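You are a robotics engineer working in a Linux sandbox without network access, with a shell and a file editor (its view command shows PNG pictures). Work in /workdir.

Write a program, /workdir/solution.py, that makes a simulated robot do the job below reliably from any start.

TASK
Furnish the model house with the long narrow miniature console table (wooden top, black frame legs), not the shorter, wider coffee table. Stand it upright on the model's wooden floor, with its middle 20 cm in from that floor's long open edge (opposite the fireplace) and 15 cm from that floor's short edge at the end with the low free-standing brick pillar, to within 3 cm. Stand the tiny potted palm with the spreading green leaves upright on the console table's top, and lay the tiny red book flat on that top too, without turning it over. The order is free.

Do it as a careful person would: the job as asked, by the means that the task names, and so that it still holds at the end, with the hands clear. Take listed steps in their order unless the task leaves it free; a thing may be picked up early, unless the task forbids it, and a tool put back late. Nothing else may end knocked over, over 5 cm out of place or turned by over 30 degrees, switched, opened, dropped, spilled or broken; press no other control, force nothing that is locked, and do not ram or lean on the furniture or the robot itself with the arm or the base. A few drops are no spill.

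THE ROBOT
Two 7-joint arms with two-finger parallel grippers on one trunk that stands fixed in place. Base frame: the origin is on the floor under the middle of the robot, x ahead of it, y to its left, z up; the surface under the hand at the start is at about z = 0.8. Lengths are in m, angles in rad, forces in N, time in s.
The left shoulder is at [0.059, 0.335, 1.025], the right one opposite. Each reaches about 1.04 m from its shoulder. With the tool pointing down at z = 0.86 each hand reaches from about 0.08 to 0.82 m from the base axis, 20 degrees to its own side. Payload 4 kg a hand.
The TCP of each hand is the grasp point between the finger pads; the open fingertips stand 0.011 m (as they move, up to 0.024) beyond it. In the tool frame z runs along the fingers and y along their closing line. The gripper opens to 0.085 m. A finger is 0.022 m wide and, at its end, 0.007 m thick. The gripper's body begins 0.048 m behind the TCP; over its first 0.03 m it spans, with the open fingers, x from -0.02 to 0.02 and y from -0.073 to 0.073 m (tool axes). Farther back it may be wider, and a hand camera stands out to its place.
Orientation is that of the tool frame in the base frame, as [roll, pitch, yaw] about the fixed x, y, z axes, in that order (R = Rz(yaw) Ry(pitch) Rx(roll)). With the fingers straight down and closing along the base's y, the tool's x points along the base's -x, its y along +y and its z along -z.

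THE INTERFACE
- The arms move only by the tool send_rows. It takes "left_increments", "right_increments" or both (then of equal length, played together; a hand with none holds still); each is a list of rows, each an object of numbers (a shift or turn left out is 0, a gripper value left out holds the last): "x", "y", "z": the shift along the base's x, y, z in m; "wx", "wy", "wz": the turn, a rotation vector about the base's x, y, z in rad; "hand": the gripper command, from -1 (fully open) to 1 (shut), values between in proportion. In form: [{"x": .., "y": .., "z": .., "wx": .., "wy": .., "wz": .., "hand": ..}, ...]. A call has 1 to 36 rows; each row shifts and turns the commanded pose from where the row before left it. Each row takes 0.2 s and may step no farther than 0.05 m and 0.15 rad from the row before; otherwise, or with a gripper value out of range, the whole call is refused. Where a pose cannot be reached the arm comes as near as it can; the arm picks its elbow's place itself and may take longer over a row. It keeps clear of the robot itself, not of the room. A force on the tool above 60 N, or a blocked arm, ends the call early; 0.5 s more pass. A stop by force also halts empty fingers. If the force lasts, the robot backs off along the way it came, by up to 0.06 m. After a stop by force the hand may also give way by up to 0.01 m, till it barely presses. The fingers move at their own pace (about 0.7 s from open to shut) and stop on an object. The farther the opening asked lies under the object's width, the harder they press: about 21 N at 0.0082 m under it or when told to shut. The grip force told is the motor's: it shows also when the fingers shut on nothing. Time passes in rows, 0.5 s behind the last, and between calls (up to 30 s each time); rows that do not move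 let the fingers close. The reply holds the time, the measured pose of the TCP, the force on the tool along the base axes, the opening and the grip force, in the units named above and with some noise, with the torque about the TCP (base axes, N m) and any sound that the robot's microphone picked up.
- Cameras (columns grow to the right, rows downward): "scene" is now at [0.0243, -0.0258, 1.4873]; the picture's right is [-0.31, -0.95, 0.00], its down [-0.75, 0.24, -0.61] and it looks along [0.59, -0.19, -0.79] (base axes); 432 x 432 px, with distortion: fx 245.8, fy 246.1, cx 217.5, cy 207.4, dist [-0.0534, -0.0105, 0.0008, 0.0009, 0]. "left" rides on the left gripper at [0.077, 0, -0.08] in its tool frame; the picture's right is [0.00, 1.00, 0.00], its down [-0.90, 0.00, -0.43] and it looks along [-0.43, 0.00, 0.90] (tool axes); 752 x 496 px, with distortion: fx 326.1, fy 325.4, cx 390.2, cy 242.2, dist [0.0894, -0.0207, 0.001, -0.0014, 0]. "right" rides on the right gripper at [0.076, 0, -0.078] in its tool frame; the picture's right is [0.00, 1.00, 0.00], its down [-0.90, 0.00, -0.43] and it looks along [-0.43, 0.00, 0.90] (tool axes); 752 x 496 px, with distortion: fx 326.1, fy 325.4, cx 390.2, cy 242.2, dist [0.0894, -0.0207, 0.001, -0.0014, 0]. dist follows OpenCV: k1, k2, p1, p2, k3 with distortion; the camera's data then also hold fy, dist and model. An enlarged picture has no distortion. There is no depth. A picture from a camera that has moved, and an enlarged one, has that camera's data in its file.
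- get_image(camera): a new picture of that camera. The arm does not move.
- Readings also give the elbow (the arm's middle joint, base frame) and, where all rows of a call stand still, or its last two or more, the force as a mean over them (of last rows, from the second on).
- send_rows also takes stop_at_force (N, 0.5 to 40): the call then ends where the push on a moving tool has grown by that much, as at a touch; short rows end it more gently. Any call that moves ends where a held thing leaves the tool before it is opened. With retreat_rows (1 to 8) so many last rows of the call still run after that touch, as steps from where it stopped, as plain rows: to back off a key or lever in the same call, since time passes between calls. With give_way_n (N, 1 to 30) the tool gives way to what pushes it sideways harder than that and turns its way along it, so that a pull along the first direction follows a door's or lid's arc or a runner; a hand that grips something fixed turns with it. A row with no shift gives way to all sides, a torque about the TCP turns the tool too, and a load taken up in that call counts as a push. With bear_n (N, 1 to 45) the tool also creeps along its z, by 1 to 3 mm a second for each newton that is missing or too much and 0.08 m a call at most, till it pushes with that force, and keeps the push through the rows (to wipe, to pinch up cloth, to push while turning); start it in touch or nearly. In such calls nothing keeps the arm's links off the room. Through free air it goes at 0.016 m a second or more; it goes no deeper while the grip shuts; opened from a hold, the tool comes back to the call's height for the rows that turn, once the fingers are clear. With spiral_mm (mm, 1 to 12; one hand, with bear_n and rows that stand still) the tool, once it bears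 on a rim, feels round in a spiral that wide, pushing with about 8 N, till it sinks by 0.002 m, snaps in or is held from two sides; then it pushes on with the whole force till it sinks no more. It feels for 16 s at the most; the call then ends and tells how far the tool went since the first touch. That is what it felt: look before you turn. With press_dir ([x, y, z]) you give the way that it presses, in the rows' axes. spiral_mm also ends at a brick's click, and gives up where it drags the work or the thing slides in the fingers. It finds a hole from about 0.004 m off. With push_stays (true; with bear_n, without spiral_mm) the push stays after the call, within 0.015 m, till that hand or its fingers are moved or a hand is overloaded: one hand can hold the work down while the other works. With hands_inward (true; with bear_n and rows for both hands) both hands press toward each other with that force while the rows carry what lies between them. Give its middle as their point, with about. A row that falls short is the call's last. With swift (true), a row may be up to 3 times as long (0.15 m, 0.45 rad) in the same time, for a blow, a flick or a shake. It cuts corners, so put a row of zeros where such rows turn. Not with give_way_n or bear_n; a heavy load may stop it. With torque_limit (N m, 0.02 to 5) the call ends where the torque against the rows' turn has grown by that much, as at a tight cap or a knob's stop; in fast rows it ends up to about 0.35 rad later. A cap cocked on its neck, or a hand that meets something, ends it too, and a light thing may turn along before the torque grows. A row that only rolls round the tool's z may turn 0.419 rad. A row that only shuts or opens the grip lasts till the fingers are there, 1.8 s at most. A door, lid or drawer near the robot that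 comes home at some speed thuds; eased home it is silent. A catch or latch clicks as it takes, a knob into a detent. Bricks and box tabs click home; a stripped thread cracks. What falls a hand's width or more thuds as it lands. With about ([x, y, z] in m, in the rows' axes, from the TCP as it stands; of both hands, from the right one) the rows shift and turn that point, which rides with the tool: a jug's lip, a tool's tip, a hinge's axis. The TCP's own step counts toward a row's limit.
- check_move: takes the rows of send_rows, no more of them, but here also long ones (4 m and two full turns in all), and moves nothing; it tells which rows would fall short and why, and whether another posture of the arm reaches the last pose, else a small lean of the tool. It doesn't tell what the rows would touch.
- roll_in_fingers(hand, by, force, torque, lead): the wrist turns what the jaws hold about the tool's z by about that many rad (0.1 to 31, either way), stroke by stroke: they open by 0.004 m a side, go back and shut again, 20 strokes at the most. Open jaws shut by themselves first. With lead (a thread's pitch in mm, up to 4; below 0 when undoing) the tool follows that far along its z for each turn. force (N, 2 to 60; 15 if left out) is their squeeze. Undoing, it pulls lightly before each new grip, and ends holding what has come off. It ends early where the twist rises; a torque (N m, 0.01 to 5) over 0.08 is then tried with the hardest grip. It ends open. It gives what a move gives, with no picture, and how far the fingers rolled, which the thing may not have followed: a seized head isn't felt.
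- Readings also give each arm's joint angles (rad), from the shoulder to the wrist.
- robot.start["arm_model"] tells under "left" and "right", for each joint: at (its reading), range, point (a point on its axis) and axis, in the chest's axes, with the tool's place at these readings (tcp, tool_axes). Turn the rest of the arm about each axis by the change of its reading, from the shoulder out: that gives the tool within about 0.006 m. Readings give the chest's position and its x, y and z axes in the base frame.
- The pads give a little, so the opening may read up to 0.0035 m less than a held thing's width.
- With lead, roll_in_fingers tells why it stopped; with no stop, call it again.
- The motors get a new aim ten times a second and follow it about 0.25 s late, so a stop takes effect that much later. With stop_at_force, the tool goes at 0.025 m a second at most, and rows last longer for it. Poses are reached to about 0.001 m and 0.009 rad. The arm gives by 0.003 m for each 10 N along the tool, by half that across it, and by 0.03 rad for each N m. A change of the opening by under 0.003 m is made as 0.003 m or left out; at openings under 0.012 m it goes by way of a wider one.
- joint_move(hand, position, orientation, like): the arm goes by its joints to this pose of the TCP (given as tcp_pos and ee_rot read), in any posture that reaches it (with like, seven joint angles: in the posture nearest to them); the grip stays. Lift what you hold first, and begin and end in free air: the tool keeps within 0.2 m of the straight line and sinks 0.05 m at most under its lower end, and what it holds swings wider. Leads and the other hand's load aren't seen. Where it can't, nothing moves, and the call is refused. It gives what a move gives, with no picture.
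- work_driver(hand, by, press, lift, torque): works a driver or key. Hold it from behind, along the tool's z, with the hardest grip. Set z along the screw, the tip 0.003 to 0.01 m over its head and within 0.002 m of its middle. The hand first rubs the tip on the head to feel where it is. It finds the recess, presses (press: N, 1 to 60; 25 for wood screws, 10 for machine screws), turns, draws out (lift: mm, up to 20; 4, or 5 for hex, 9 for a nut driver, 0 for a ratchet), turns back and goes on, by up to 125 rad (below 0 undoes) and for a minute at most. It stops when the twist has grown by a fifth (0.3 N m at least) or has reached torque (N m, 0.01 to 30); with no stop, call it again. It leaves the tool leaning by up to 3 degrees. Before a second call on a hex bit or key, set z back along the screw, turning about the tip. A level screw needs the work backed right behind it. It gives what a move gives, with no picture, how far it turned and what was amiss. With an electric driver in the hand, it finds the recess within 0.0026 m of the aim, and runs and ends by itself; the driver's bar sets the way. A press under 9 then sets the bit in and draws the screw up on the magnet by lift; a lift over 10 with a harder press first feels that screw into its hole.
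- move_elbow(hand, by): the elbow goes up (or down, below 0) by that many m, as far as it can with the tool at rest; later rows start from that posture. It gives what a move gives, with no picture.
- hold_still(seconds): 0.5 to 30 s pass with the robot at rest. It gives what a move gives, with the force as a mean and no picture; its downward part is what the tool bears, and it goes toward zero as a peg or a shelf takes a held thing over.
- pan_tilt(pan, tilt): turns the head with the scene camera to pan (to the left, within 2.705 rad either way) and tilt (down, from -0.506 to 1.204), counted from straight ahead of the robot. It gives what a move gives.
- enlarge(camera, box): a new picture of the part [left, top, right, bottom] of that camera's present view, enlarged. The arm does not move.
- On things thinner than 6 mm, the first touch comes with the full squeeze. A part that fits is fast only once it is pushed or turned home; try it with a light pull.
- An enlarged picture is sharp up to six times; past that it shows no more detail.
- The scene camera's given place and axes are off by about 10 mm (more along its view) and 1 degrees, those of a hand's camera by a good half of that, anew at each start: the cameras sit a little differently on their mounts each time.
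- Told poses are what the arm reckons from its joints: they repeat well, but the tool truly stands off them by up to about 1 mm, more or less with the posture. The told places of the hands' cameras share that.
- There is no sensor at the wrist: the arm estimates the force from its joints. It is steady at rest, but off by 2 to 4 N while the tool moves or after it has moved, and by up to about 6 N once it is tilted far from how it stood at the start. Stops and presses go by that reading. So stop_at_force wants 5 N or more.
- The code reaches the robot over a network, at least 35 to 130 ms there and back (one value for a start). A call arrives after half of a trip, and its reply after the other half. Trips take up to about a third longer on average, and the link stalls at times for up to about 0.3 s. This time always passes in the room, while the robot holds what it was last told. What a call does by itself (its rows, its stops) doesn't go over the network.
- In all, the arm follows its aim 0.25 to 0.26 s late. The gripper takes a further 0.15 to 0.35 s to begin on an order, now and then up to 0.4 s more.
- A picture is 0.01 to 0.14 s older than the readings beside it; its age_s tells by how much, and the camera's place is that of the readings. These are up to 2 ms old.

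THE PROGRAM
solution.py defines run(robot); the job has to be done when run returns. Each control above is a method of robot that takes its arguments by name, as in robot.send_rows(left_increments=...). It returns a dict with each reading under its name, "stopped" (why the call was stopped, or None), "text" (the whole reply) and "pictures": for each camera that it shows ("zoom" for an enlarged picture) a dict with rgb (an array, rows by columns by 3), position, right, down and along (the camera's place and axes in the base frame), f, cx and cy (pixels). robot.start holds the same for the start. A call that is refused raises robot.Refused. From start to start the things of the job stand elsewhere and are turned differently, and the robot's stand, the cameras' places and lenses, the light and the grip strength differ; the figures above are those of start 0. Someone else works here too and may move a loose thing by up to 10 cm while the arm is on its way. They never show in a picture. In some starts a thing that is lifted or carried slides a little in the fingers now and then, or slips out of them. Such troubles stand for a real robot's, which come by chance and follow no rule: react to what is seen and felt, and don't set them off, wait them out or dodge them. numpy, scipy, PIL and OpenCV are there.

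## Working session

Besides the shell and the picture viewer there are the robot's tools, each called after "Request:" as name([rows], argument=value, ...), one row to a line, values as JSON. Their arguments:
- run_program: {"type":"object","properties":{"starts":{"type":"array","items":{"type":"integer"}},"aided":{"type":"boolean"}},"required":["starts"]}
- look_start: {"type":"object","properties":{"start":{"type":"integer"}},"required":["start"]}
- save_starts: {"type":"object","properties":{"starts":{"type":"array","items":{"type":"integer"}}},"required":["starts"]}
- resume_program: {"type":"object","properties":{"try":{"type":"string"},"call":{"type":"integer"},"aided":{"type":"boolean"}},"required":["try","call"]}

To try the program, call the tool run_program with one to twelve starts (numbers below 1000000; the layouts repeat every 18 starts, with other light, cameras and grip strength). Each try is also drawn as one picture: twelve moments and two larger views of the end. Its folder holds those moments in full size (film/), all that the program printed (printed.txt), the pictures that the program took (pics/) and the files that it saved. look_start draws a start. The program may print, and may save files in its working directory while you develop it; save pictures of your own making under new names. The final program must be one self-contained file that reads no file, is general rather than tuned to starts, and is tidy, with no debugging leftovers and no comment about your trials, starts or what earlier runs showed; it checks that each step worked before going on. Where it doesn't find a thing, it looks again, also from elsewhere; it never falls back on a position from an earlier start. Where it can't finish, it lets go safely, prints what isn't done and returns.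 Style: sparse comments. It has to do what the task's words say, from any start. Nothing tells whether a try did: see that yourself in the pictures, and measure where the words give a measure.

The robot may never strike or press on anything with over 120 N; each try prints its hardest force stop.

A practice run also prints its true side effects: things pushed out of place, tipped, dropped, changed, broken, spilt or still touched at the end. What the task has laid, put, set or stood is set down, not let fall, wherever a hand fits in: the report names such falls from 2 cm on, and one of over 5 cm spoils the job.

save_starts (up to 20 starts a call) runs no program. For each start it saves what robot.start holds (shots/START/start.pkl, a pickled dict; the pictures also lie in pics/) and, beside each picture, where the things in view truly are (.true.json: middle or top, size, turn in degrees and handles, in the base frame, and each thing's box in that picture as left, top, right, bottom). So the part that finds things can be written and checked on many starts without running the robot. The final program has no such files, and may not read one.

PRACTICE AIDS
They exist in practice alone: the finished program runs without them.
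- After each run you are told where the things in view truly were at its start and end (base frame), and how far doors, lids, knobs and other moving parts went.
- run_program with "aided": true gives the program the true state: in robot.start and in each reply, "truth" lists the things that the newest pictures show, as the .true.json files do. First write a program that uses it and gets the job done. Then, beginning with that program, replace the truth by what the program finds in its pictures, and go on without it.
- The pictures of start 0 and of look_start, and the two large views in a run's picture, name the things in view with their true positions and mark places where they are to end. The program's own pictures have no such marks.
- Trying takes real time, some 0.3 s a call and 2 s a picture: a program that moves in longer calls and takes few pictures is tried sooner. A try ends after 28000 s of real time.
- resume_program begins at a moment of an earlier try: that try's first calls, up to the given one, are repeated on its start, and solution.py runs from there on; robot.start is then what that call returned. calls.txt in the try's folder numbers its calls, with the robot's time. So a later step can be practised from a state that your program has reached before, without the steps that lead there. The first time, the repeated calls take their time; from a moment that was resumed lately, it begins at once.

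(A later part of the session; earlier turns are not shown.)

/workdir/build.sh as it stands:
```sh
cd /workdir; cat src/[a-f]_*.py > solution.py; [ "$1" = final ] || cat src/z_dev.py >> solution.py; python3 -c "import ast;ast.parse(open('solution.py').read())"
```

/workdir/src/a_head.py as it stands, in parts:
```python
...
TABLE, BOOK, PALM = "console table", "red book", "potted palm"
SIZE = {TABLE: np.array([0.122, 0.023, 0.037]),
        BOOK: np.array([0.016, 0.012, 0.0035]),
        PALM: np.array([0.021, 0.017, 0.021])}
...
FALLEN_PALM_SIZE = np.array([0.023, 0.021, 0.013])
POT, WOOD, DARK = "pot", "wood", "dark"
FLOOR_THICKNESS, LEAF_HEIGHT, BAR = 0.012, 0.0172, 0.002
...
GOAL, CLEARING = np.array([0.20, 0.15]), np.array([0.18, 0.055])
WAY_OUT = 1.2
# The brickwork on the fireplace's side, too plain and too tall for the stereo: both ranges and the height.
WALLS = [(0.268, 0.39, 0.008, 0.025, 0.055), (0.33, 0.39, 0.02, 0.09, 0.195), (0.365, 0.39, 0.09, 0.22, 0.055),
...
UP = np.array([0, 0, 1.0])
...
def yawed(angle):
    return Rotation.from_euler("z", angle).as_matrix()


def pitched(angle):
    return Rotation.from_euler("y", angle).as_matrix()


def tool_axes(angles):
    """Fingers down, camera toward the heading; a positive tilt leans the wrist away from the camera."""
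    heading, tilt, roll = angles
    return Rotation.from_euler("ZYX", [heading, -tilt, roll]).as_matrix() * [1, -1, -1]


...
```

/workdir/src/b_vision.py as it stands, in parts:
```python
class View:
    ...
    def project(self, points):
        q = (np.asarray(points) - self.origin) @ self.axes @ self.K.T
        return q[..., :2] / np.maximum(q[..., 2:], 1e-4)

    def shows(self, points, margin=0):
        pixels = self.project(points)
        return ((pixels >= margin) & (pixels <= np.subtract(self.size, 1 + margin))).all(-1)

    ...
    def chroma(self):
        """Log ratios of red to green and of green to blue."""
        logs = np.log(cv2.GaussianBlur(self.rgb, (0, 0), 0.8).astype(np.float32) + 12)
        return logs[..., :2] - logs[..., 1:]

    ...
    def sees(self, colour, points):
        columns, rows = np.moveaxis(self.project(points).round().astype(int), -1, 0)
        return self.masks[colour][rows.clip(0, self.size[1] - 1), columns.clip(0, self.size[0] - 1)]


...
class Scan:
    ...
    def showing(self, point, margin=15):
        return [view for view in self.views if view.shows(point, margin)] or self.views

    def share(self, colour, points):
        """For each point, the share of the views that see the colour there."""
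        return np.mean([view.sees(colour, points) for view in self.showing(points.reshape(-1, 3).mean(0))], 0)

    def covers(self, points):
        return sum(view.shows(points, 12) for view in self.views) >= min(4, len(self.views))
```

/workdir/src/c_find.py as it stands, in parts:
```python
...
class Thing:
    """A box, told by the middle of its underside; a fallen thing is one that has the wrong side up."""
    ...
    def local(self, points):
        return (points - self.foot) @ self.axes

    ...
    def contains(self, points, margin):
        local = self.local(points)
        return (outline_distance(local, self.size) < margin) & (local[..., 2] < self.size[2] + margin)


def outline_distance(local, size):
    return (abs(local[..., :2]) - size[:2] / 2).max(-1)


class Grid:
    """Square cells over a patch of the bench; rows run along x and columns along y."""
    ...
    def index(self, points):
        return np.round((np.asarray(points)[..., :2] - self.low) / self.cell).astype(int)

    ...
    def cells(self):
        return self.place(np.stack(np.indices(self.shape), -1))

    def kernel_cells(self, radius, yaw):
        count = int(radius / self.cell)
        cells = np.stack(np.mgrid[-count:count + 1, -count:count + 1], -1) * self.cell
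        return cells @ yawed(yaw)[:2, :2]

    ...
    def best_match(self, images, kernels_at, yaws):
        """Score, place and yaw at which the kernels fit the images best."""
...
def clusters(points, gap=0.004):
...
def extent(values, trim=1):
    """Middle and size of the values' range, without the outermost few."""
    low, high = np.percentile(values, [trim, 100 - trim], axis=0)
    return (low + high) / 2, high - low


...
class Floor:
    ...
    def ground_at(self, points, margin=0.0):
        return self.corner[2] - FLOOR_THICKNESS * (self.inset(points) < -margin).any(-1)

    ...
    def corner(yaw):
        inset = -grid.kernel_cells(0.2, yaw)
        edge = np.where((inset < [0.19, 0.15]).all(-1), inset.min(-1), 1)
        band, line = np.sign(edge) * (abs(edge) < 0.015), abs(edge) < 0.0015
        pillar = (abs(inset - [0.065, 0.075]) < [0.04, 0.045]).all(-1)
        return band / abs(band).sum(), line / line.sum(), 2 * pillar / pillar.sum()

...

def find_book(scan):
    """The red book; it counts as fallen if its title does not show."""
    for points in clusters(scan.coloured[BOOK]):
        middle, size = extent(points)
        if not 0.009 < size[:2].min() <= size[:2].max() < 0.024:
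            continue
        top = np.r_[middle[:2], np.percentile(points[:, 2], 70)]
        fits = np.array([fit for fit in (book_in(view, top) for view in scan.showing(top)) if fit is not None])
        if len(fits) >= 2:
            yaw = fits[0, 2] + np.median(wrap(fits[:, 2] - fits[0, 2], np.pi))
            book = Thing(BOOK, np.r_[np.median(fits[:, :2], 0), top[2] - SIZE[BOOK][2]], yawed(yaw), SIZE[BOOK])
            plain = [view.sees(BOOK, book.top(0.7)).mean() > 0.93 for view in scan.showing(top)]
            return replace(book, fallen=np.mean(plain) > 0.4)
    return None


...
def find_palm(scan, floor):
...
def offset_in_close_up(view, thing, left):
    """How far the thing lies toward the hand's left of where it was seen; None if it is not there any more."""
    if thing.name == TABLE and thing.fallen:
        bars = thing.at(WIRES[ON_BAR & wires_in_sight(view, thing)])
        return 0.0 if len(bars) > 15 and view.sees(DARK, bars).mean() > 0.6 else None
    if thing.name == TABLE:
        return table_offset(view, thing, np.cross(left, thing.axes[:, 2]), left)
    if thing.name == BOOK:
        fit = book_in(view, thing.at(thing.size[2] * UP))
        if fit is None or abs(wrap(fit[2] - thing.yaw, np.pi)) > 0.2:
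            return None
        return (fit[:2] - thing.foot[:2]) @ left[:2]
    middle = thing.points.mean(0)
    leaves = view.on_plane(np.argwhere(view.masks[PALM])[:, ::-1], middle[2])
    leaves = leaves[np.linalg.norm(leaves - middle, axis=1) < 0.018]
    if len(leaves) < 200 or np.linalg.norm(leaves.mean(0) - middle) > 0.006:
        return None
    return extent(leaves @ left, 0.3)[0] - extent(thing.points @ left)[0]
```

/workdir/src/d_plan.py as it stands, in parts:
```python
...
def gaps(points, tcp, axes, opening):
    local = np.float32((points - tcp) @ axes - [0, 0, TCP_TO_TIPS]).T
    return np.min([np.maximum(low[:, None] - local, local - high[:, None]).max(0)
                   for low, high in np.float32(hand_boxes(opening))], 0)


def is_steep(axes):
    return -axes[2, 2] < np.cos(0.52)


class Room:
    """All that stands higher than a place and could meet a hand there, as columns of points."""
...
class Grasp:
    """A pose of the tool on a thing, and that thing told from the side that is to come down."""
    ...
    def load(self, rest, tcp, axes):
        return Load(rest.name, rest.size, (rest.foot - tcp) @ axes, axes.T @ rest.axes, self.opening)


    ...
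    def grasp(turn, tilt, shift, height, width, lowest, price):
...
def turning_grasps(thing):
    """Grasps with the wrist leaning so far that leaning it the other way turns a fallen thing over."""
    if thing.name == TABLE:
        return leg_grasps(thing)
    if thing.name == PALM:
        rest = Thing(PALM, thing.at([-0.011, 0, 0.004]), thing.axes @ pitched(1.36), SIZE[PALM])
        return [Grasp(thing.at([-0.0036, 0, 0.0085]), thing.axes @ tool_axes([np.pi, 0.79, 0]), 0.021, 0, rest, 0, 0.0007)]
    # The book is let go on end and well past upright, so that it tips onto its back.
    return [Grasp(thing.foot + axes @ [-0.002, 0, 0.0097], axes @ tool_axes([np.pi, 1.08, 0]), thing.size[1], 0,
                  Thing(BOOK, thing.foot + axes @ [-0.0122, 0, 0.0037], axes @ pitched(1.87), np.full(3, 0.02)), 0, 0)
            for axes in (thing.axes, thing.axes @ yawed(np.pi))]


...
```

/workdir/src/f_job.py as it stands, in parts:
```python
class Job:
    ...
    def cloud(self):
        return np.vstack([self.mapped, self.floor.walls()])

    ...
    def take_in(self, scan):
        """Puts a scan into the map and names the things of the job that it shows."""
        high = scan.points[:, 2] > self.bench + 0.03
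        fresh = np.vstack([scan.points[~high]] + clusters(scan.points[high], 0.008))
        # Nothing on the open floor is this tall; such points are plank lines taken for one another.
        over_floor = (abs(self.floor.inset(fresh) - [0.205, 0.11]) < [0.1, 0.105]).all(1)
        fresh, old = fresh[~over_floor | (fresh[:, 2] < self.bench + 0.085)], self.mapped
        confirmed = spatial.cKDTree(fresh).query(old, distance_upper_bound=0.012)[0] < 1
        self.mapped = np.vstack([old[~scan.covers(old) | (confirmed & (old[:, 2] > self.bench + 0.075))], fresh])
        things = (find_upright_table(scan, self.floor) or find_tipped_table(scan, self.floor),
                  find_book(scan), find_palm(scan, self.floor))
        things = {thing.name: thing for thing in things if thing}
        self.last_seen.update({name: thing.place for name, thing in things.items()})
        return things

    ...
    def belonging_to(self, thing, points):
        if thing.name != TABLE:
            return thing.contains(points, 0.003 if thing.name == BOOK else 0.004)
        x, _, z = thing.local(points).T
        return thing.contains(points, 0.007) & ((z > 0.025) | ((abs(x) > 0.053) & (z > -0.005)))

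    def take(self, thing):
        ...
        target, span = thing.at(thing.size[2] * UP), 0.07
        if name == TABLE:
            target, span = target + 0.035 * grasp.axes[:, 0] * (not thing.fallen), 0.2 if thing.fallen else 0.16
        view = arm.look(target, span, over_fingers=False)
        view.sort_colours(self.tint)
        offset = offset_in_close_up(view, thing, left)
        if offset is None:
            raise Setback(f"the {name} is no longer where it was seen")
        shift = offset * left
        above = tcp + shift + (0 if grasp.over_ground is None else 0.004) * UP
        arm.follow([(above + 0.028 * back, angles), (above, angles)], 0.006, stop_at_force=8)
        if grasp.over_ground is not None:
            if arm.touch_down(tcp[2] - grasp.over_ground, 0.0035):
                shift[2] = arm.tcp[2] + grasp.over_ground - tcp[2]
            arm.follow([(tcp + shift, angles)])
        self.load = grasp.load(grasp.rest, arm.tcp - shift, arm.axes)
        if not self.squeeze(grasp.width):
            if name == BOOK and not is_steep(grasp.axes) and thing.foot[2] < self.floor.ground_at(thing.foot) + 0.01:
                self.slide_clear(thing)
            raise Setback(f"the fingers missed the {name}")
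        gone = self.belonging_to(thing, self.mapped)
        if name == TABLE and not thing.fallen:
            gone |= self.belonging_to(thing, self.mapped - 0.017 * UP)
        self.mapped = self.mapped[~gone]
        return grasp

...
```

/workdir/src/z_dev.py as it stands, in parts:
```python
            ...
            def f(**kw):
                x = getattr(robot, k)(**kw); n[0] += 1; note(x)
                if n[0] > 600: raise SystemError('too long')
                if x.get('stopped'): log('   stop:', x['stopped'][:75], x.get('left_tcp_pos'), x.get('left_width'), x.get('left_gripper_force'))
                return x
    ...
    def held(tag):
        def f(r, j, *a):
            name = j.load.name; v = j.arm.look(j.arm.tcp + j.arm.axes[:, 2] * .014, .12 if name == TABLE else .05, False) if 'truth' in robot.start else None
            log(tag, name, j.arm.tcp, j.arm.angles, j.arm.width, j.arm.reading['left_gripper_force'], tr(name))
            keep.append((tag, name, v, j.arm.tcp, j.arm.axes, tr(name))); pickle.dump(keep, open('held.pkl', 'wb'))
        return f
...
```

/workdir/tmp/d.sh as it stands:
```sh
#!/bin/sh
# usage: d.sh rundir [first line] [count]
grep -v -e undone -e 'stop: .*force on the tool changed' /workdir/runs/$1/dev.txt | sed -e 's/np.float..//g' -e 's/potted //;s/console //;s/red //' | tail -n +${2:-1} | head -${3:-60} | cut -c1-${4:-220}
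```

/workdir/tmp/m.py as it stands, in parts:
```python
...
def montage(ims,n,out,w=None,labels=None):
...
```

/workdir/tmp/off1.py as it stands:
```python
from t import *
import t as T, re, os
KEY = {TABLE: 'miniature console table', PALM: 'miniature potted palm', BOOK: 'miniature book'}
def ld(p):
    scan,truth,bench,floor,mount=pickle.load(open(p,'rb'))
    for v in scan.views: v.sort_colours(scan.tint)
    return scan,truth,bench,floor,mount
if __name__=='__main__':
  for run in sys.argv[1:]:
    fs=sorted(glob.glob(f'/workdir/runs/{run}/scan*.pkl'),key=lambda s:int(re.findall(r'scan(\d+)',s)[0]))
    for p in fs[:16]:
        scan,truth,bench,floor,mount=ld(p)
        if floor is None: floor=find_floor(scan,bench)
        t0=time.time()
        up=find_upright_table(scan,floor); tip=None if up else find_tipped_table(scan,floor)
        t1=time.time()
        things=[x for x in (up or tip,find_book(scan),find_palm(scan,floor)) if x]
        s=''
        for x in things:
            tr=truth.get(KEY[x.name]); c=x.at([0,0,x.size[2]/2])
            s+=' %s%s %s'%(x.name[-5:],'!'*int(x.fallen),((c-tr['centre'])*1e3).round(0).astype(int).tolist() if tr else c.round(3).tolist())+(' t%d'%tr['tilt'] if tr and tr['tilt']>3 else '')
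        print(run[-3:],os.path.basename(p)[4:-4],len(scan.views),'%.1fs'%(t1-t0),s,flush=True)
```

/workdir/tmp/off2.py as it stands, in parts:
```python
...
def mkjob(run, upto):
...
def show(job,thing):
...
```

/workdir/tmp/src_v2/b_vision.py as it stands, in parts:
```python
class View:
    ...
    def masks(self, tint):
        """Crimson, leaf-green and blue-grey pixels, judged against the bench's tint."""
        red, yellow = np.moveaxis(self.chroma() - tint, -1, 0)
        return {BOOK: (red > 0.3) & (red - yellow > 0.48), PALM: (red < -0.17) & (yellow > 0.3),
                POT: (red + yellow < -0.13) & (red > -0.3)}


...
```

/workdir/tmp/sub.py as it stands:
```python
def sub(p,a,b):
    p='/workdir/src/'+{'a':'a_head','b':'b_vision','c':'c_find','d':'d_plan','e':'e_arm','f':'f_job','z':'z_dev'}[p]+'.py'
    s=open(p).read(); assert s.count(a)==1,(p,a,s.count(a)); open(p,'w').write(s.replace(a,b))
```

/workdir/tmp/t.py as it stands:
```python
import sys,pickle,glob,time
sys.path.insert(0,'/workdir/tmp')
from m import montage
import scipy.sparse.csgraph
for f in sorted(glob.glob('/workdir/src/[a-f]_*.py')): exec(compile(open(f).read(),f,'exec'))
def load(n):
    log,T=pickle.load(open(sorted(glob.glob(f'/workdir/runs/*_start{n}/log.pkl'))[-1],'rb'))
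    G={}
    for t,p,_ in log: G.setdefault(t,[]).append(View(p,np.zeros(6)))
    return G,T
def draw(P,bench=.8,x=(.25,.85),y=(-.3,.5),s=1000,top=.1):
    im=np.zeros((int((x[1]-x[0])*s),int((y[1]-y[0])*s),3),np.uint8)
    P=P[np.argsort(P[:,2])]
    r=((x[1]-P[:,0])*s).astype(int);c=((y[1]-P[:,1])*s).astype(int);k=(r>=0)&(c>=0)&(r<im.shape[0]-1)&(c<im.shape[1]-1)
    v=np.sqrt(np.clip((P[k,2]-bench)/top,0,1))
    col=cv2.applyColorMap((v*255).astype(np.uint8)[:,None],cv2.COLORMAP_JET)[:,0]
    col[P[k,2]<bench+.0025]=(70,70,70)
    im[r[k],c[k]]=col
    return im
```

```bash
cd /workdir/tmp && cat > hv.py <<'EOF'
from off1 import *
run=sys.argv[1]
keep=pickle.load(open(f'/workdir/runs/{run}/held.pkl','rb'))
ims=[k[2].rgb[...,::-1] for k in keep if k[2] is not None]; lab=[k[0]+' '+k[1][-5:] for k in keep if k[2] is not None]
sel=[int(a) for a in sys.argv[2].split(',') if a]
ims=[ims[k] for k in sel]; lab=[lab[k] for k in sel]
for n in sys.argv[3:]:
    scan,truth,bench,floor,mount=ld(f'/workdir/runs/{run}/scan{int(n):03d}.pkl'); c=np.array(truth[KEY[BOOK]]['centre'])
    for v in scan.views[:4]:
        u=np.int32(v.project(c)); ims.append(cv2.resize(cv2.getRectSubPix(v.rgb[...,::-1].copy(),(150,100),tuple(map(float,u))),(450,300))); lab.append(n)
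    print(truth[KEY[BOOK]])
montage(ims,3,'a.png',380,lab)
EOF
python3 hv.py 023_start109 2 114; grep -c . ../runs/023_start109/dev.txt; grep "stop:" ../runs/023_start109/dev.txt | cut -c1-200
```

```text
{'name': 'miniature book', 'centre': [0.512, -0.057, 0.82], 'size': [0.012, 0.016, 0.004], 'yaw': 104.0, 'tilt': 90, 'foot_top_z': [0.812, 0.828]}
74
#59    stop: stopped in row 6 (left hand): the force on the tool changed by as much as w [0.4693, -0.1092, 0.8367] 0.0225 0.2
#65    stop: stopped in row 12 (left hand): the force on the tool changed by as much as  [0.5239, -0.0543, 0.837] 0.016 20.8
#90    stop: stopped in row 7 (left hand): the force on the tool changed by as much as w [0.5288, -0.0349, 0.8337] 0.0216 0.0
#94    stop: stopped in row 35 (left hand): the held thing left the tool; the commanded  [0.5267, -0.0514, 0.8745] 0.0124 0.9
#425    stop: stopped in row 10 (left hand): the force on the tool changed by as much as  [0.5045, -0.1466, 0.874] 0.016 18.1
```

View /workdir/tmp/a.png

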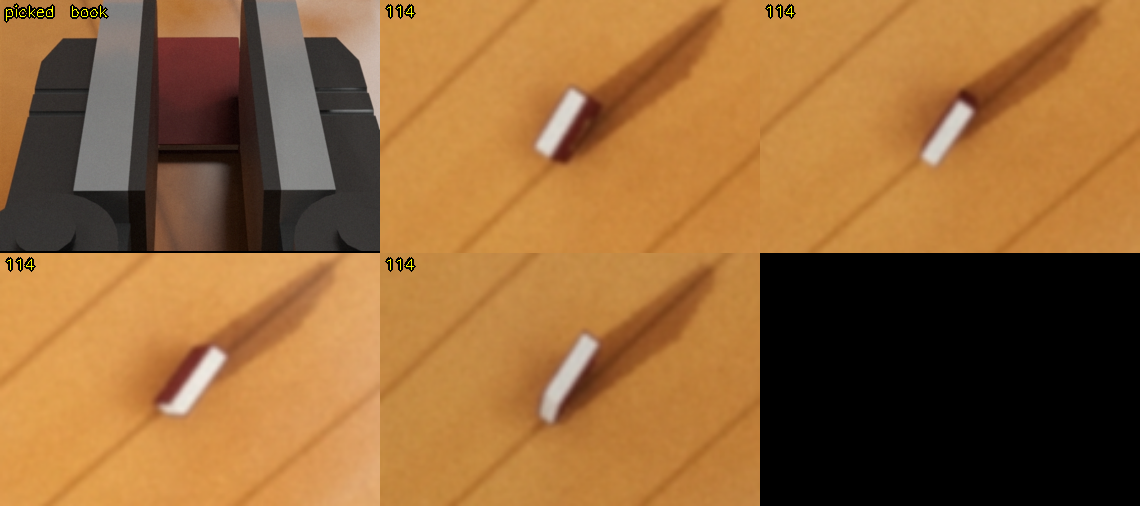

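```bash
cd /workdir/tmp && cat > dbg.py <<'EOF'
from off1 import *
ims=[]
for n in (106,114,122,160,168,256):
    scan,truth,bench,floor,mount=ld(f'/workdir/runs/023_start109/scan{n:03d}.pkl'); c=np.array([.512,-.057,.82])
    P=scan.points; P=P[(np.linalg.norm((P-c)[:,:2],axis=1)<.02)]; R=scan.coloured[BOOK]; R=R[np.linalg.norm((R-c)[:,:2],axis=1)<.02]
    print(n,len(P),(P[:,2]>.824).sum(),len(R),(R[:,2]>.824).sum(),np.percentile(R[:,2],[5,50,95]).round(4) if len(R) else '',[int(v.masks[BOOK][tuple(slice(max(0,int(k)-25),int(k)+25) for k in v.project(c)[::-1])].sum()) for v in scan.views if v.shows(c,20)],[len(x) for x in clusters(scan.coloured[BOOK])])
    for Q in (P,R):
        ims.append(cv2.dilate(draw(Q,bench=.81,x=(.492,.532),y=(-.077,-.037),s=5000,top=.022),np.ones((2,2))))
montage(ims,6,'a.png')
EOF
python3 dbg.py
```

```text
106 665 217 78 59 [0.8133 0.8273 0.8287] [241, 90, 24, 85] [59]
114 646 213 46 46 [0.826  0.8273 0.8277] [97, 13, 94, 1] [46]
122 447 169 27 27 [0.8265 0.8272 0.8279] [34, 4, 17, 0] [27]
160 895 279 107 72 [0.8165 0.8273 0.8285] [38, 149, 181, 82, 0, 0, 19, 140, 5] [114, 107]
168 417 151 28 28 [0.8258 0.8275 0.8287] [0, 27, 77, 0] [28]
256 656 201 65 43 [0.8136 0.8273 0.828 ] [180, 215, 58, 1] [43, 22]
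```

```bash
cd /workdir/tmp && python3 - <<'EOF'
from sub import sub
sub('c','''def clusters(points, gap=0.004):
    if len(points) < 20:
''','''def clusters(points, gap=0.004, least=20):
    if len(points) < least:
''')
sub('c',"if counts[k] >= 20]","if counts[k] >= least]")
sub('c','''def fallen_palm(''','''def find_standing_book(scan, floor):
    """The book on an end or an edge, by the narrow strip that it shows on top; x is square to its covers."""
    length, width, thickness = SIZE[BOOK]
    for red in clusters(scan.coloured[BOOK], least=10):
        seed = red[np.argsort(red[:, 2])[int(0.8 * len(red))]]
        rims = clusters(scan.points[(abs(scan.points - seed) < [0.025, 0.025, 0.002]).all(1)], 0.003, 50)
        for rim in (rim for rim in rims if np.linalg.norm(rim - seed, axis=1).min() < 0.001):
            axes = yawed(min(np.arange(0, np.pi, 0.03), key=lambda a: extent(rim @ yawed(a)[:, 0], 3)[1]))
            middle, sides = extent(rim @ axes, 3)
            for size in np.array([[thickness, width, length], [thickness, length, width]]):
                foot = axes @ middle - size[2] * UP
                misfit = min(abs(foot[2] - floor.ground_at(foot) - base) for base in (0, SIZE[TABLE][2]))
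                if misfit < 0.003 and (abs(sides - size - 0.0007)[:2] < 0.002).all():
                    return Thing(BOOK, foot, axes, size, True)
    return None


def fallen_palm(''')
sub('c','''    def at(self, local):
        return self.foot''','''    @property
    def on_edge(self):
        return self.name == BOOK and self.size[2] > self.size[0]

    def at(self, local):
        return self.foot''')
EOF
cat > dbg.py <<'EOF'
from off1 import *
def holes(view,pt):
    lab=ndimage.label(ndimage.binary_fill_holes(view.masks[BOOK]))[0]; u=np.int32(view.project(pt)); k=lab[u[1],u[0]]
    return -1 if k==0 else 1-view.masks[BOOK][lab==k].mean()
H={0:[],180:[]}; n=0
for p in sorted(glob.glob('/workdir/runs/01[1-8]*/scan*.pkl')+glob.glob('/workdir/runs/02[23]*/scan*.pkl')):
    k=int(re.findall(r'scan(\d+)',p)[0])
    if k>330: continue
    try: scan,truth,bench,floor,mount=ld(p)
    except Exception as e: print('bad',p); continue
    if floor is None: continue
    n+=1; b=find_book(scan); s=find_standing_book(scan,floor); t=truth.get(KEY[BOOK])
    if s: print(p[-24:],'flat' if b else '',s.foot.round(4),round(np.degrees(s.yaw)),s.size,t and (t['centre'],t['tilt']))
    if b and t:
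        top=b.at(b.size[2]*UP); H[180 if t['tilt']>90 else 0].append(np.median([holes(v,top) for v in scan.showing(top)]))
print(n)
for k in H: print(k,len(H[k]),np.percentile(H[k],[0,2,10,50,100]).round(3))
EOF
timeout 560 python3 dbg.py
```

```text
bad /workdir/runs/011_start100/scan041.pkl
bad /workdir/runs/011_start101/scan041.pkl
023_start109/scan160.pkl  [ 0.5126 -0.0578  0.8116] 14 [0.0035 0.012  0.016 ] ([0.512, -0.057, 0.82], 90)
023_start109/scan176.pkl  [ 0.5122 -0.0568  0.8124] 14 [0.0035 0.012  0.016 ] ([0.512, -0.057, 0.82], 90)
023_start109/scan184.pkl  [ 0.512  -0.0565  0.8122] 15 [0.0035 0.012  0.016 ] ([0.512, -0.057, 0.82], 90)
023_start109/scan208.pkl  [ 0.5119 -0.057   0.8121] 12 [0.0035 0.012  0.016 ] ([0.512, -0.057, 0.82], 90)
023_start109/scan318.pkl  [ 0.5125 -0.0568  0.8119] 5 [0.0035 0.012  0.016 ] ([0.512, -0.057, 0.82], 90)
023_start109/scan326.pkl  [ 0.5117 -0.0562  0.8134] 24 [0.0035 0.012  0.016 ] ([0.512, -0.057, 0.82], 90)
301
0 124 [0.    0.035 0.094 0.113 0.181]
180 9 [0. 0. 0. 0. 0.]
```

```bash
cd /workdir/tmp && cat > dbg.py <<'EOF'
from off1 import *
for n in (106,114,122,160,168,176,184,208,256,318,326):
    scan,truth,bench,floor,mount=ld(f'/workdir/runs/023_start109/scan{n:03d}.pkl')
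    for red in clusters(scan.coloured[BOOK], least=10):
        seed = red[np.argsort(red[:, 2])[int(0.8 * len(red))]]
        if np.linalg.norm(seed-[.512,-.057,.82])>.02: continue
        rims = clusters(scan.points[(abs(scan.points - seed) < [0.025, 0.025, 0.002]).all(1)], 0.003, 50)
        for rim in rims:
            axes = yawed(min(np.arange(0, np.pi, 0.03), key=lambda a: extent(rim @ yawed(a)[:, 0], 3)[1]))
            middle, sides = extent(rim @ axes, 3)
            print(n,len(rim),np.linalg.norm(rim - seed, axis=1).min(),(axes@middle).round(4),(sides*1e3).round(1),floor.corner[2].round(4))
EOF
python3 dbg.py
```

```text
106 214 0.0 [ 0.5138 -0.0566  0.8279] [ 9.5 12.   2.6] 0.8131
106 470 0.018109057875688513 [ 0.5319 -0.0608  0.8134] [ 3.  46.5  1.5] 0.8131
106 436 0.020339383964774613 [ 0.4897 -0.0608  0.8135] [ 3.1 46.9  1.3] 0.8131
106 356 0.0 [ 0.5115 -0.0724  0.8136] [10.4 25.2  2.1] 0.8131
106 71 0.01605707351079603 [ 0.5109 -0.0402  0.8135] [3.  8.  1.6] 0.8131
114 199 0.0 [ 0.5134 -0.0569  0.8273] [ 8.2 11.1  1.9] 0.8131
122 145 0.0 [ 0.5141 -0.0562  0.8274] [ 8.9 11.9  3. ] 0.8131
160 246 0.0 [ 0.5126 -0.0578  0.8276] [ 4.9 13.6  2.5] 0.8131
168 133 0.0 [ 0.5131 -0.0563  0.8278] [ 7.  11.1  2. ] 0.8131
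176 89 0.0 [ 0.5122 -0.0568  0.8284] [ 4.8 11.6  1.3] 0.8131
184 94 0.0 [ 0.512  -0.0565  0.8282] [ 5.6 11.9  2.5] 0.8131
208 60 0.0 [ 0.5119 -0.057   0.8281] [ 5.9 11.8  2.3] 0.8131
208 213 0.0 [ 0.5105 -0.0706  0.8137] [ 8.1 28.7  2.2] 0.8131
208 167 0.02023836777770452 [ 0.4896 -0.0618  0.8133] [ 4.2 45.3  1.5] 0.8131
208 63 0.022301898340831922 [ 0.5318 -0.0798  0.8132] [ 3.9 11.8  1.2] 0.8131
256 201 0.0 [ 0.514  -0.0559  0.8279] [ 7.5 11.8  1.7] 0.8131
318 135 0.0 [ 0.5125 -0.0568  0.8279] [ 6.1 11.7  2.4] 0.8131
326 74 0.0 [ 0.5117 -0.0562  0.8294] [ 5.6 11.1  2.2] 0.8131
```

```bash
cd /workdir/tmp && cat > dbg.py <<'EOF'
from off1 import *
ims=[];ims2=[];ims3=[]
for n in (106,114,122,160,168,184,256,326):
    scan,truth,bench,floor,mount=ld(f'/workdir/runs/023_start109/scan{n:03d}.pkl')
    c=np.array([.512,-.057,.828]); grid=Grid([c],.0004,.018); cells=np.insert(grid.cells(),2,c[2],-1)
    V=scan.showing(c)
    R=np.array([cv2.remap(v.rgb,np.float32(v.project(cells)),None,cv2.INTER_LINEAR) for v in V])
    ims.append(cv2.resize(np.uint8(R.mean(0))[...,::-1],(140,140)))
    ims2.append(cv2.resize(np.uint8(scan.share(POT,cells)*255),(140,140)))
    ims3.append(cv2.resize(np.uint8(scan.share(BOOK,cells)*255),(140,140)))
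    u=np.int32(V[0].project(c)); print(V[0].rgb[u[1],u[0]],(V[0].chroma()[u[1],u[0]]-scan.tint).round(2),scan.tint.round(2))
montage(ims+ims2+ims3,8,'a.png')
EOF
python3 dbg.py
```

```text
[204 199 193] [-0.13 -0.23] [0.16 0.26]
[215 212 204] [-0.14 -0.22] [0.16 0.26]
[214 208 200] [-0.13 -0.22] [0.16 0.26]
[214 209 202] [-0.13 -0.22] [0.16 0.26]
[215 211 201] [-0.13 -0.21] [0.16 0.26]
[209 205 198] [-0.13 -0.22] [0.16 0.26]
[214 213 203] [-0.14 -0.22] [0.16 0.26]
[218 201 192] [-0.08 -0.21] [0.16 0.26]
```

View /workdir/tmp/a.png

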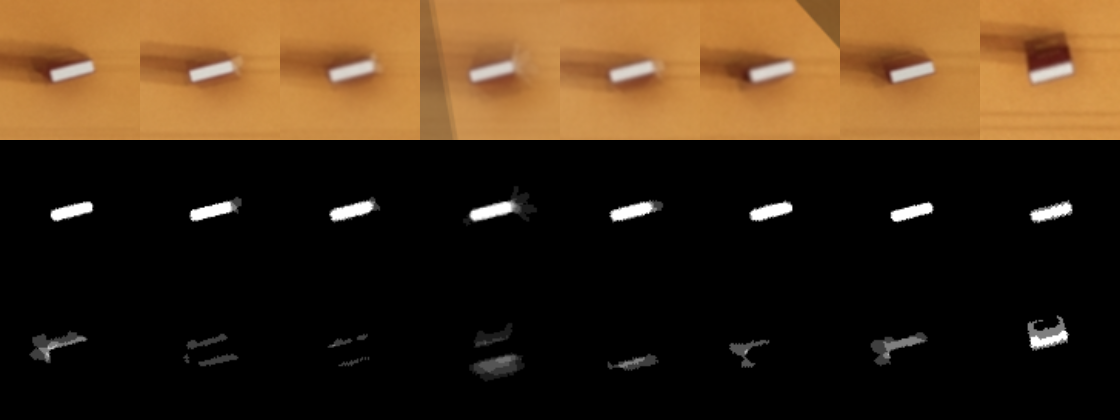

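```bash
cd /workdir/tmp && sed -i 's/\bPOT\b/GREY/g; s/"pot", "wood"/"grey", "wood"/' ../src/[a-f]_*.py && python3 - <<'EOF'
from sub import sub
s=open('/workdir/src/c_find.py').read()
a=s.index('def find_standing_book'); b=s.index('def fallen_palm')
sub('c',s[a:b],'''def find_standing_book(scan, floor):
    """The book on an end or an edge, by the strip of pages or spine on top; x is square to its covers."""
    found = []
    for red, size in itertools.product(clusters(scan.coloured[BOOK], least=10), SIZE[BOOK][[[2, 1, 0], [2, 0, 1]]]):
        top = red[np.argsort(red[:, 2])[int(0.8 * len(red))]]
        if min(abs(top[2] - size[2] - floor.ground_at(top) - base) for base in (0, SIZE[TABLE][2])) > 0.003:
            continue
        grid = Grid([top], 0.0005, 0.022)

        def strip(yaw):
            distance = outline_distance(grid.kernel_cells(0.012, yaw), size)
            inside, around = distance < -0.0004, abs(distance - 0.0013) < 0.0006
            return [inside / inside.sum() - around / around.sum()]

        for colour in (GREY, BOOK):
            image = scan.share(colour, np.insert(grid.cells(), 2, top[2], -1))
            score, place, yaw = grid.best_match([image], strip, np.radians(np.arange(0, 180, 4)))
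            if score > 0.7 and np.linalg.norm(place - top[:2]) < 0.011:
                found.append((score, Thing(BOOK, np.r_[place, top[2] - size[2]], yawed(yaw), size, True)))
    return max(found, key=lambda f: f[0])[1] if found else None


''')
sub('c','''def find_book(scan):
    """The red book; it counts as fallen if its title does not show."""
''','''def title_shows(view, point):
    """Whether the red cover at that point has gaps in its red."""
    patches = ndimage.label(ndimage.binary_fill_holes(view.masks[BOOK]))[0]
    column, row = view.project(point).round().astype(int).clip(0, np.subtract(view.size, 1))
    return patches[row, column] > 0 and view.masks[BOOK][patches == patches[row, column]].mean() < 0.98


def find_flat_book(scan):
    """The red book on one of its covers; it counts as fallen if its title does not show."""
''')
sub('c','''    if thing.name == BOOK:
        fit =''','''    if thing.on_edge:
        return 0.0 if view.sees(BOOK, thing.at(np.linspace(0, thing.size[2], 20)[:, None] * UP)).mean() > 0.4 else None
    if thing.name == BOOK:
        fit =''')
sub('f',"find_book(scan), find_palm(scan, self.floor))","find_flat_book(scan) or find_standing_book(scan, self.floor), find_palm(scan, self.floor))")
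sub('d','''    if thing.name == BOOK:
        return [grasp(turn, tilt, shift + np''','''    if thing.on_edge:
        return []
    if thing.name == BOOK:
        return [grasp(turn, tilt, shift + np''')
sub('d','''    # The book is let go on end''','''    if thing.on_edge:
        return [Grasp(thing.foot + axes @ [shift, 0, thing.size[2] - 0.0065], axes @ tool_axes([0, 0, 0]), thing.size[1],
                      300 * abs(shift), replace(thing, axes=axes @ pitched(TOPPLE)), 0)
                for axes in (thing.axes, thing.axes @ yawed(np.pi)) for shift in (0, 0.005, -0.005)]
    # The book is let go on end''')
sub('a',"WAY_OUT = 1.2\n","WAY_OUT, TOPPLE = 1.2, 0.48\n")
sub('f','''        shift = offset * left
''','''        if thing.on_edge and not title_shows(view, thing.at(thing.size[2] / 2 * UP)):
            grasp.rest.axes = grasp.rest.axes @ pitched(-2 * TOPPLE)
        shift = offset * left
''')
sub('f',"if name == BOOK and not is_steep(grasp.axes) and thing.foot[2] < self.floor.ground_at(thing.foot) + 0.01:","if name == BOOK and not thing.fallen and thing.foot[2] < self.floor.ground_at(thing.foot) + 0.01:")
EOF
sed -i 's/find_book(scan)/find_flat_book(scan) or find_standing_book(scan,floor)/' off1.py
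cat > dbg.py <<'EOF'
from off1 import *
n=0; bad=0
for p in sorted(glob.glob('/workdir/runs/01[2-8]*/scan*.pkl')+glob.glob('/workdir/runs/02[23]*/scan*.pkl')):
    k=int(re.findall(r'scan(\d+)',p)[0])
    if k>330: continue
    scan,truth,bench,floor,mount=ld(p)
    if floor is None: continue
    n+=1; s=find_standing_book(scan,floor); t=truth.get(KEY[BOOK])
    if s: print(p[-24:],s.foot.round(4),round(np.degrees(s.yaw)),s.size,t and (t['centre'],t['tilt']))
print(n)
EOF
timeout 560 python3 dbg.py
```

```text
023_start109/scan106.pkl [ 0.5125 -0.0569  0.8121] 12 [0.0035 0.012  0.016 ] ([0.512, -0.057, 0.82], 90)
023_start109/scan114.pkl [ 0.5123 -0.0566  0.8115] 16 [0.0035 0.012  0.016 ] ([0.512, -0.057, 0.82], 90)
023_start109/scan122.pkl [ 0.5122 -0.0563  0.8117] 16 [0.0035 0.012  0.016 ] ([0.512, -0.057, 0.82], 90)
023_start109/scan160.pkl [ 0.5123 -0.0562  0.812 ] 12 [0.0035 0.012  0.016 ] ([0.512, -0.057, 0.82], 90)
023_start109/scan168.pkl [ 0.5125 -0.0564  0.8122] 12 [0.0035 0.012  0.016 ] ([0.512, -0.057, 0.82], 90)
023_start109/scan176.pkl [ 0.5119 -0.0563  0.8129] 16 [0.0035 0.012  0.016 ] ([0.512, -0.057, 0.82], 90)
023_start109/scan184.pkl [ 0.5124 -0.0569  0.8118] 12 [0.0035 0.012  0.016 ] ([0.512, -0.057, 0.82], 90)
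023_start109/scan208.pkl [ 0.5123 -0.0571  0.8128] 12 [0.0035 0.012  0.016 ] ([0.512, -0.057, 0.82], 90)
023_start109/scan256.pkl [ 0.5124 -0.0564  0.8118] 16 [0.0035 0.012  0.016 ] ([0.512, -0.057, 0.82], 90)
023_start109/scan264.pkl [ 0.5123 -0.0565  0.8118] 12 [0.0035 0.012  0.016 ] ([0.512, -0.057, 0.82], 90)
023_start109/scan272.pkl [ 0.5122 -0.0564  0.8115] 12 [0.0035 0.012  0.016 ] ([0.512, -0.057, 0.82], 90)
023_start109/scan310.pkl [ 0.5123 -0.0557  0.8131] 16 [0.0035 0.012  0.016 ] ([0.512, -0.057, 0.82], 90)
023_start109/scan318.pkl [ 0.5123 -0.0562  0.8123] 12 [0.0035 0.012  0.016 ] ([0.512, -0.057, 0.82], 90)
023_start109/scan326.pkl [ 0.5115 -0.0566  0.8142] 16 [0.0035 0.012  0.016 ] ([0.512, -0.057, 0.82], 90)
301
```

```bash
cd /workdir/tmp && python3 - <<'EOF'
from sub import sub
sub('f',"            if name == BOOK and not thing.fallen and thing.foot[2] < self.floor.ground_at(thing.foot) + 0.01:",
"""            low = thing.foot[2] < self.floor.ground_at(thing.foot) + 0.01
            if name == BOOK and low and not thing.on_edge and not is_steep(grasp.axes):""")
EOF
cd .. && sh build.sh; wc -l runs/023_start109/calls.txt; sed -n '174,178p;278,284p' runs/023_start109/calls.txt
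```

```text
613 runs/023_start109/calls.txt
174 254.2 s send_rows
175 254.3 s enlarge
176 254.4 s get_image
177 258.9 s send_rows
178 259.0 s enlarge
278 411.8 s enlarge
279 413.4 s send_rows
280 413.4 s enlarge
281 414.8 s send_rows
282 414.9 s enlarge
283 418.2 s send_rows
284 418.2 s enlarge
```

Request:
resume_program(try="023_start109", call=282, aided=true)

```text
start 109: the program ran to its end; ended at 676 s after 186 calls; force stops 0; side effects: none; picture: runs/024_start109/film.png
truly, at the start (base frame, m): miniature console table middle [0.625, 0.047, 0.818], turned 92.0 degrees; model right room floor top [0.485, -0.1, 0.812], turned 90.0 degrees; miniature potted palm middle [0.651, 0.095, 0.811], turned -167.0 degrees; miniature console top top [0.625, 0.047, 0.837], turned 92.0 degrees; miniature book middle [0.529, 0.161, 0.802], turned -22.0 degrees; miniature box tree middle [0.353, -0.263, 0.928], turned 90.0 degrees; keep box lid middle [0.294, 0.25, 0.858], turned to -0.0 degrees (shut 0.0, open 105.0); model house middle [0.5, -0.36, 1.006], turned 90.0 degrees; miniature grey sofa middle [0.507, -0.255, 0.832], turned 94.0 degrees; floor veneer strip middle [0.43, 0.225, 0.801], turned -180.0 degrees; miniature armchair middle [0.47, 0.145, 0.818], turned 170.0 degrees; floor veneer strip middle [0.43, 0.257, 0.801], turned -178.0 degrees; wooden keep box middle [0.29, 0.25, 0.827], turned 90.0 degrees; miniature floor lamp middle [0.545, 0.2, 0.841], turned 90.0 degrees; resin armchair print middle [0.465, 0.361, 0.822], turned -180.0 degrees; miniature armchair middle [0.475, 0.065, 0.818], turned -175.0 degrees
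truly, at the end (base frame, m): miniature console table middle [0.5, -0.146, 0.831], turned 91.0 degrees; model right room floor top [0.485, -0.1, 0.812], turned 90.0 degrees; miniature potted palm middle [0.505, -0.146, 0.86], turned -162.0 degrees; miniature console top top [0.5, -0.146, 0.849], turned 91.0 degrees; miniature book middle [0.466, -0.147, 0.851], turned 90.0 degrees; miniature armchair middle [0.475, 0.065, 0.818], turned -175.0 degrees; miniature armchair middle [0.47, 0.145, 0.818], turned 170.0 degrees; miniature rug middle [0.326, 0.088, 0.801], its own corners [[0.396, 0.034, 0.801], [0.396, 0.132, 0.801], [0.258, 0.14, 0.801], [0.257, 0.042, 0.801]], 100% lying open; miniature coffee table middle [0.59, 0.115, 0.81], turned 87.0 degrees; miniature grey sofa middle [0.507, -0.255, 0.832], turned 94.0 degrees; miniature log middle [0.363, -0.27, 0.844], turned 90.0 degrees; miniature floor lamp middle [0.545, 0.2, 0.841], turned 90.0 degrees; miniature vase middle [0.615, 0.17, 0.808], turned 90.0 degrees; floor veneer strip middle [0.43, 0.225, 0.801], turned -180.0 degrees; model house middle [0.5, -0.36, 1.006], turned 90.0 degrees; keep box lid middle [0.294, 0.25, 0.858], turned to -0.0 degrees (shut 0.0, open 105.0)
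truly, parts that move: keep box lid turns from 0 (shut) to 105 (open) degrees: -0 at the start, -0 to -0 on the way, -0 at the end; miniature lamp switch slides from 0 (shut) to 4 (open) mm: 0 at the start, 0 to 0 on the way, 0 at the end
Setback: no room to take the red book
Setback: no room to take the red book
Setback: no room to take the red book
Done.
```

```bash
cd /workdir && sh tmp/d.sh 024_start109 3 40 220
```

```text
#46 scan 4 ('table', [0.4998, -0.1462, 0.8124], 1, 0, ([0.5, -0.146, 0.831], 91.0, 0)) (' book!', [0.5054, -0.0495, 0.8117], 148, 0, ([0.505, -0.05, 0.82], 57.0, 90))
#54 scan 4 (' book!', [0.5056, -0.0497, 0.8118], 148, 0, ([0.505, -0.05, 0.82], 57.0, 90))
#54 SETBACK in take no room to take the book
#62 scan 4 ('table', [0.4996, -0.1461, 0.8117], 1, 0, ([0.5, -0.146, 0.831], 91.0, 0)) (' book!', [0.5054, -0.0498, 0.8116], 148, 0, ([0.505, -0.05, 0.82], 57.0, 90))
#70 scan 4 (' book!', [0.5056, -0.0494, 0.8113], 148, 0, ([0.505, -0.05, 0.82], 57.0, 90))
#70 SETBACK in take no room to take the book
#78 scan 4 ('table', [0.4999, -0.1474, 0.8115], 2, 0, ([0.5, -0.146, 0.831], 91.0, 0)) (' book!', [0.5054, -0.0499, 0.8115], 148, 0, ([0.505, -0.05, 0.82], 57.0, 90))
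#86 scan 4 (' book!', [0.5054, -0.0497, 0.8111], 148, 0, ([0.505, -0.05, 0.82], 57.0, 90))
#86 SETBACK in take no room to take the book
#94 scan 4 ('table', [0.4997, -0.1463, 0.8121], 1, 0, ([0.5, -0.146, 0.831], 91.0, 0)) (' book!', [0.5052, -0.05, 0.8116], 148, 0, ([0.505, -0.05, 0.82], 57.0, 90))
#102 scan 4 (' book!', [0.5056, -0.0495, 0.8115], 148, 0, ([0.505, -0.05, 0.82], 57.0, 90))
#102 grasp book [0.5056, -0.0495, 0.845] [-0.5585, -0.0, 0.0] 0.012 0.022 left 0 rate 10.6
#105 offset 0.0
#108 picked book [0.5054, -0.0501, 0.8449] [-0.559, 0.006, -0.0016] 0.0115 20.1 ([0.505, -0.05, 0.82], 57.0, 90)
#108 place [0.5202, -0.0513, 0.8128] 4.6
#108 way 12 len 0.05 z [36, 36, 36, 33]
#110 carried book [0.5183, -0.0663, 0.8502] [-1.679, -0.478, -0.0016] 0.0115 19.5 ([0.52, -0.055, 0.829], -7.0, 62)
#111 touch True off -0.4
#123 scan 4 ('table', [0.5001, -0.1459, 0.8118], 1, 0, ([0.5, -0.146, 0.831], 91.0, 0)) (' book', [0.5188, -0.061, 0.8119], 83, 0, ([0.519, -0.061, 0.814], -7.0, 0))
#131 scan 4 (' book', [0.5188, -0.061, 0.8112], 83, 0, ([0.519, -0.061, 0.814], -7.0, 0))
#131 grasp book [0.5188, -0.061, 0.8352] [-1.6871, -0.0, 0.0] 0.012 0.022 left 0 rate 13.0
#134 offset -0.00034174056148454917
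#136 touch True off 1.6
#139 picked book [0.5183, -0.061, 0.8372] [-1.691, -0.005, 0.0056] 0.0115 18.3 ([0.519, -0.061, 0.814], -7.0, 0)
#139 place [0.4651, -0.1463, 0.8488] 3.15
#139 way 17 len 0.13 z [22, 22, 22, 22, 59, 59]
#141 carried book [0.4647, -0.147, 0.8799] [0.009, -0.003, -0.0036] 0.0115 18.6 ([0.466, -0.147, 0.857], 90.0, 0)
#142 touch True off 1.1
#154 scan 4 ('table', [0.5003, -0.1466, 0.812], 1, 0, ([0.5, -0.146, 0.831], 91.0, 0)) (' book', [0.4661, -0.1464, 0.8495], 179, 0, ([0.466, -0.146, 0.851], 90.0, 0))
#162 scan 4 (' palm', [0.6513, 0.0952, 0.7998], 11, 0, ([0.651, 0.095, 0.811], -167.0, 0))
#162 grasp palm [0.6512, 0.0945, 0.8258] [-0.0618, -0.0, 0.0] 0.016 0.026 left 0 rate 14.1
#165 offset -0.00026857882423642065
#167 touch True off 0.3
#170 picked palm [0.6514, 0.0947, 0.8261] [-0.06, 0.002, 0.0004] 0.0164 16.3 ([0.651, 0.095, 0.811], -166.0, 0)
#170 place [0.5053, -0.1465, 0.849] 0.27
#170 way 26 len 0.34 z [11, 11, 9, 13, 21, 22, 22, 60, 60]
#172 carried palm [0.5052, -0.1468, 0.8827] [0.01, -0.002, -0.0016] 0.0164 16.5 ([0.505, -0.146, 0.867], -162.0, 0)
#173 touch True off 0.1
#185 scan 4 ('table', [0.5002, -0.1473, 0.8117], 2, 0, ([0.5, -0.146, 0.831], 91.0, 0)) (' book', [0.4661, -0.1463, 0.8492], 0, 0, ([0.466, -0.147, 0.851], 90.0, 0)) (' palm', [0.5054, -0.1461, 0.8493], 9, 0, ([0.505, -0
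```

```bash
cd /workdir/tmp && cat > dbg.py <<'EOF'
from off2 import *
for n in (54,70,86):
    job,things,truth=mkjob('024_start109',n); th=things[BOOK]; cloud=job.cloud; cl=cloud[~job.belonging_to(th,cloud)]
    room=Room(cl,job.floor,th.place)
    for g in turning_grasps(th)[:1]:
        gp=gaps(room.points,g.tcp,g.axes,.018); bad=room.points[gp<0]; print(n,(th.local(bad)*1e3).round(0).tolist())
EOF
python3 dbg.py
```

```text
54 [[5.0, 3.0, 17.0], [-5.0, -2.0, 14.0]]
70 [[5.0, 5.0, 17.0], [-6.0, 3.0, 14.0], [-5.0, 2.0, 15.0], [-5.0, 1.0, 14.0], [-5.0, 1.0, 14.0], [-5.0, 1.0, 15.0], [-5.0, -0.0, 13.0]]
86 [[-5.0, 2.0, 16.0], [-5.0, -0.0, 14.0], [-5.0, -2.0, 14.0]]
```

```bash
cd /workdir/tmp && python3 - <<'EOF'
from sub import sub
sub('f',"return thing.contains(points, 0.003 if thing.name == BOOK else 0.004)","return thing.contains(points, 0.008 if thing.on_edge else 0.003 if thing.name == BOOK else 0.004)")
EOF
cd .. && sh build.sh; wc -l runs/017_start106/calls.txt; grep -n get_image runs/017_start106/calls.txt; tail -1 runs/017_start106/dev.txt | cut -c1-30
```

```text
281 runs/017_start106/calls.txt
141:141 231.3 s get_image
#140 undone []
```

Request:
resume_program(try="017_start106", call=140, aided=true)

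```text
start 106: the program ran to its end; ended at 453 s after 141 calls; force stops 0; side effects: none; picture: runs/025_start106/film.png
truly, at the start (base frame, m): miniature console table middle [0.541, 0.248, 0.818], turned 92.0 degrees; model right room floor top [0.435, -0.1, 0.812], turned 90.0 degrees; miniature potted palm middle [0.619, 0.059, 0.811], turned 58.0 degrees; miniature console top top [0.541, 0.248, 0.837], turned 92.0 degrees; miniature book middle [0.617, 0.023, 0.802], turned -90.0 degrees; miniature grey sofa middle [0.457, -0.255, 0.832], turned 94.0 degrees; resin armchair print middle [0.415, 0.361, 0.822], turned -180.0 degrees; soft dusting brush middle [0.525, 0.296, 0.805], turned 179.0 degrees; miniature floor lamp middle [0.495, 0.2, 0.841], turned 90.0 degrees; miniature armchair middle [0.425, 0.065, 0.818], turned -175.0 degrees; steel drip tray middle [0.415, 0.396, 0.806], turned 90.0 degrees; resin footstool print middle [0.415, 0.436, 0.815], turned -180.0 degrees; floor veneer strip middle [0.38, 0.257, 0.801], turned -178.0 degrees; miniature cushion middle [0.668, 0.042, 0.804], turned 102.0 degrees; miniature coffee table middle [0.54, 0.115, 0.81], turned 87.0 degrees; floor veneer strip middle [0.38, 0.225, 0.801], turned -180.0 degrees
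truly, at the end (base frame, m): miniature console table middle [0.45, -0.149, 0.831], turned 90.0 degrees; model right room floor top [0.435, -0.1, 0.812], turned 90.0 degrees; miniature potted palm middle [0.455, -0.149, 0.86], turned 108.0 degrees; miniature console top top [0.45, -0.149, 0.849], turned 90.0 degrees; miniature book middle [0.416, -0.149, 0.851], turned -90.0 degrees; miniature armchair middle [0.425, 0.065, 0.818], turned -175.0 degrees; miniature box tree middle [0.303, -0.263, 0.928], turned 90.0 degrees; miniature armchair middle [0.42, 0.145, 0.818], turned 170.0 degrees; miniature coffee table middle [0.54, 0.115, 0.81], turned 87.0 degrees; miniature rug middle [0.276, 0.088, 0.801], its own corners [[0.346, 0.034, 0.801], [0.346, 0.132, 0.801], [0.208, 0.14, 0.801], [0.207, 0.042, 0.801]], 100% lying open; miniature grey sofa middle [0.457, -0.255, 0.832], turned 94.0 degrees; miniature log middle [0.313, -0.27, 0.844], turned 90.0 degrees; miniature floor lamp middle [0.495, 0.2, 0.841], turned 90.0 degrees; miniature log middle [0.312, -0.278, 0.847], turned 90.0 degrees; miniature log middle [0.311, -0.265, 0.834], turned 90.0 degrees; miniature log middle [0.311, -0.285, 0.844], turned 90.0 degrees
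truly, parts that move: miniature lamp switch slides from 0 (shut) to 4 (open) mm: 0 at the start, 0 to 0 on the way, 0 at the end; keep box lid turns from 0 (shut) to 105 (open) degrees: -0 at the start, -0 to -0 on the way, -0 at the end
Done.
```

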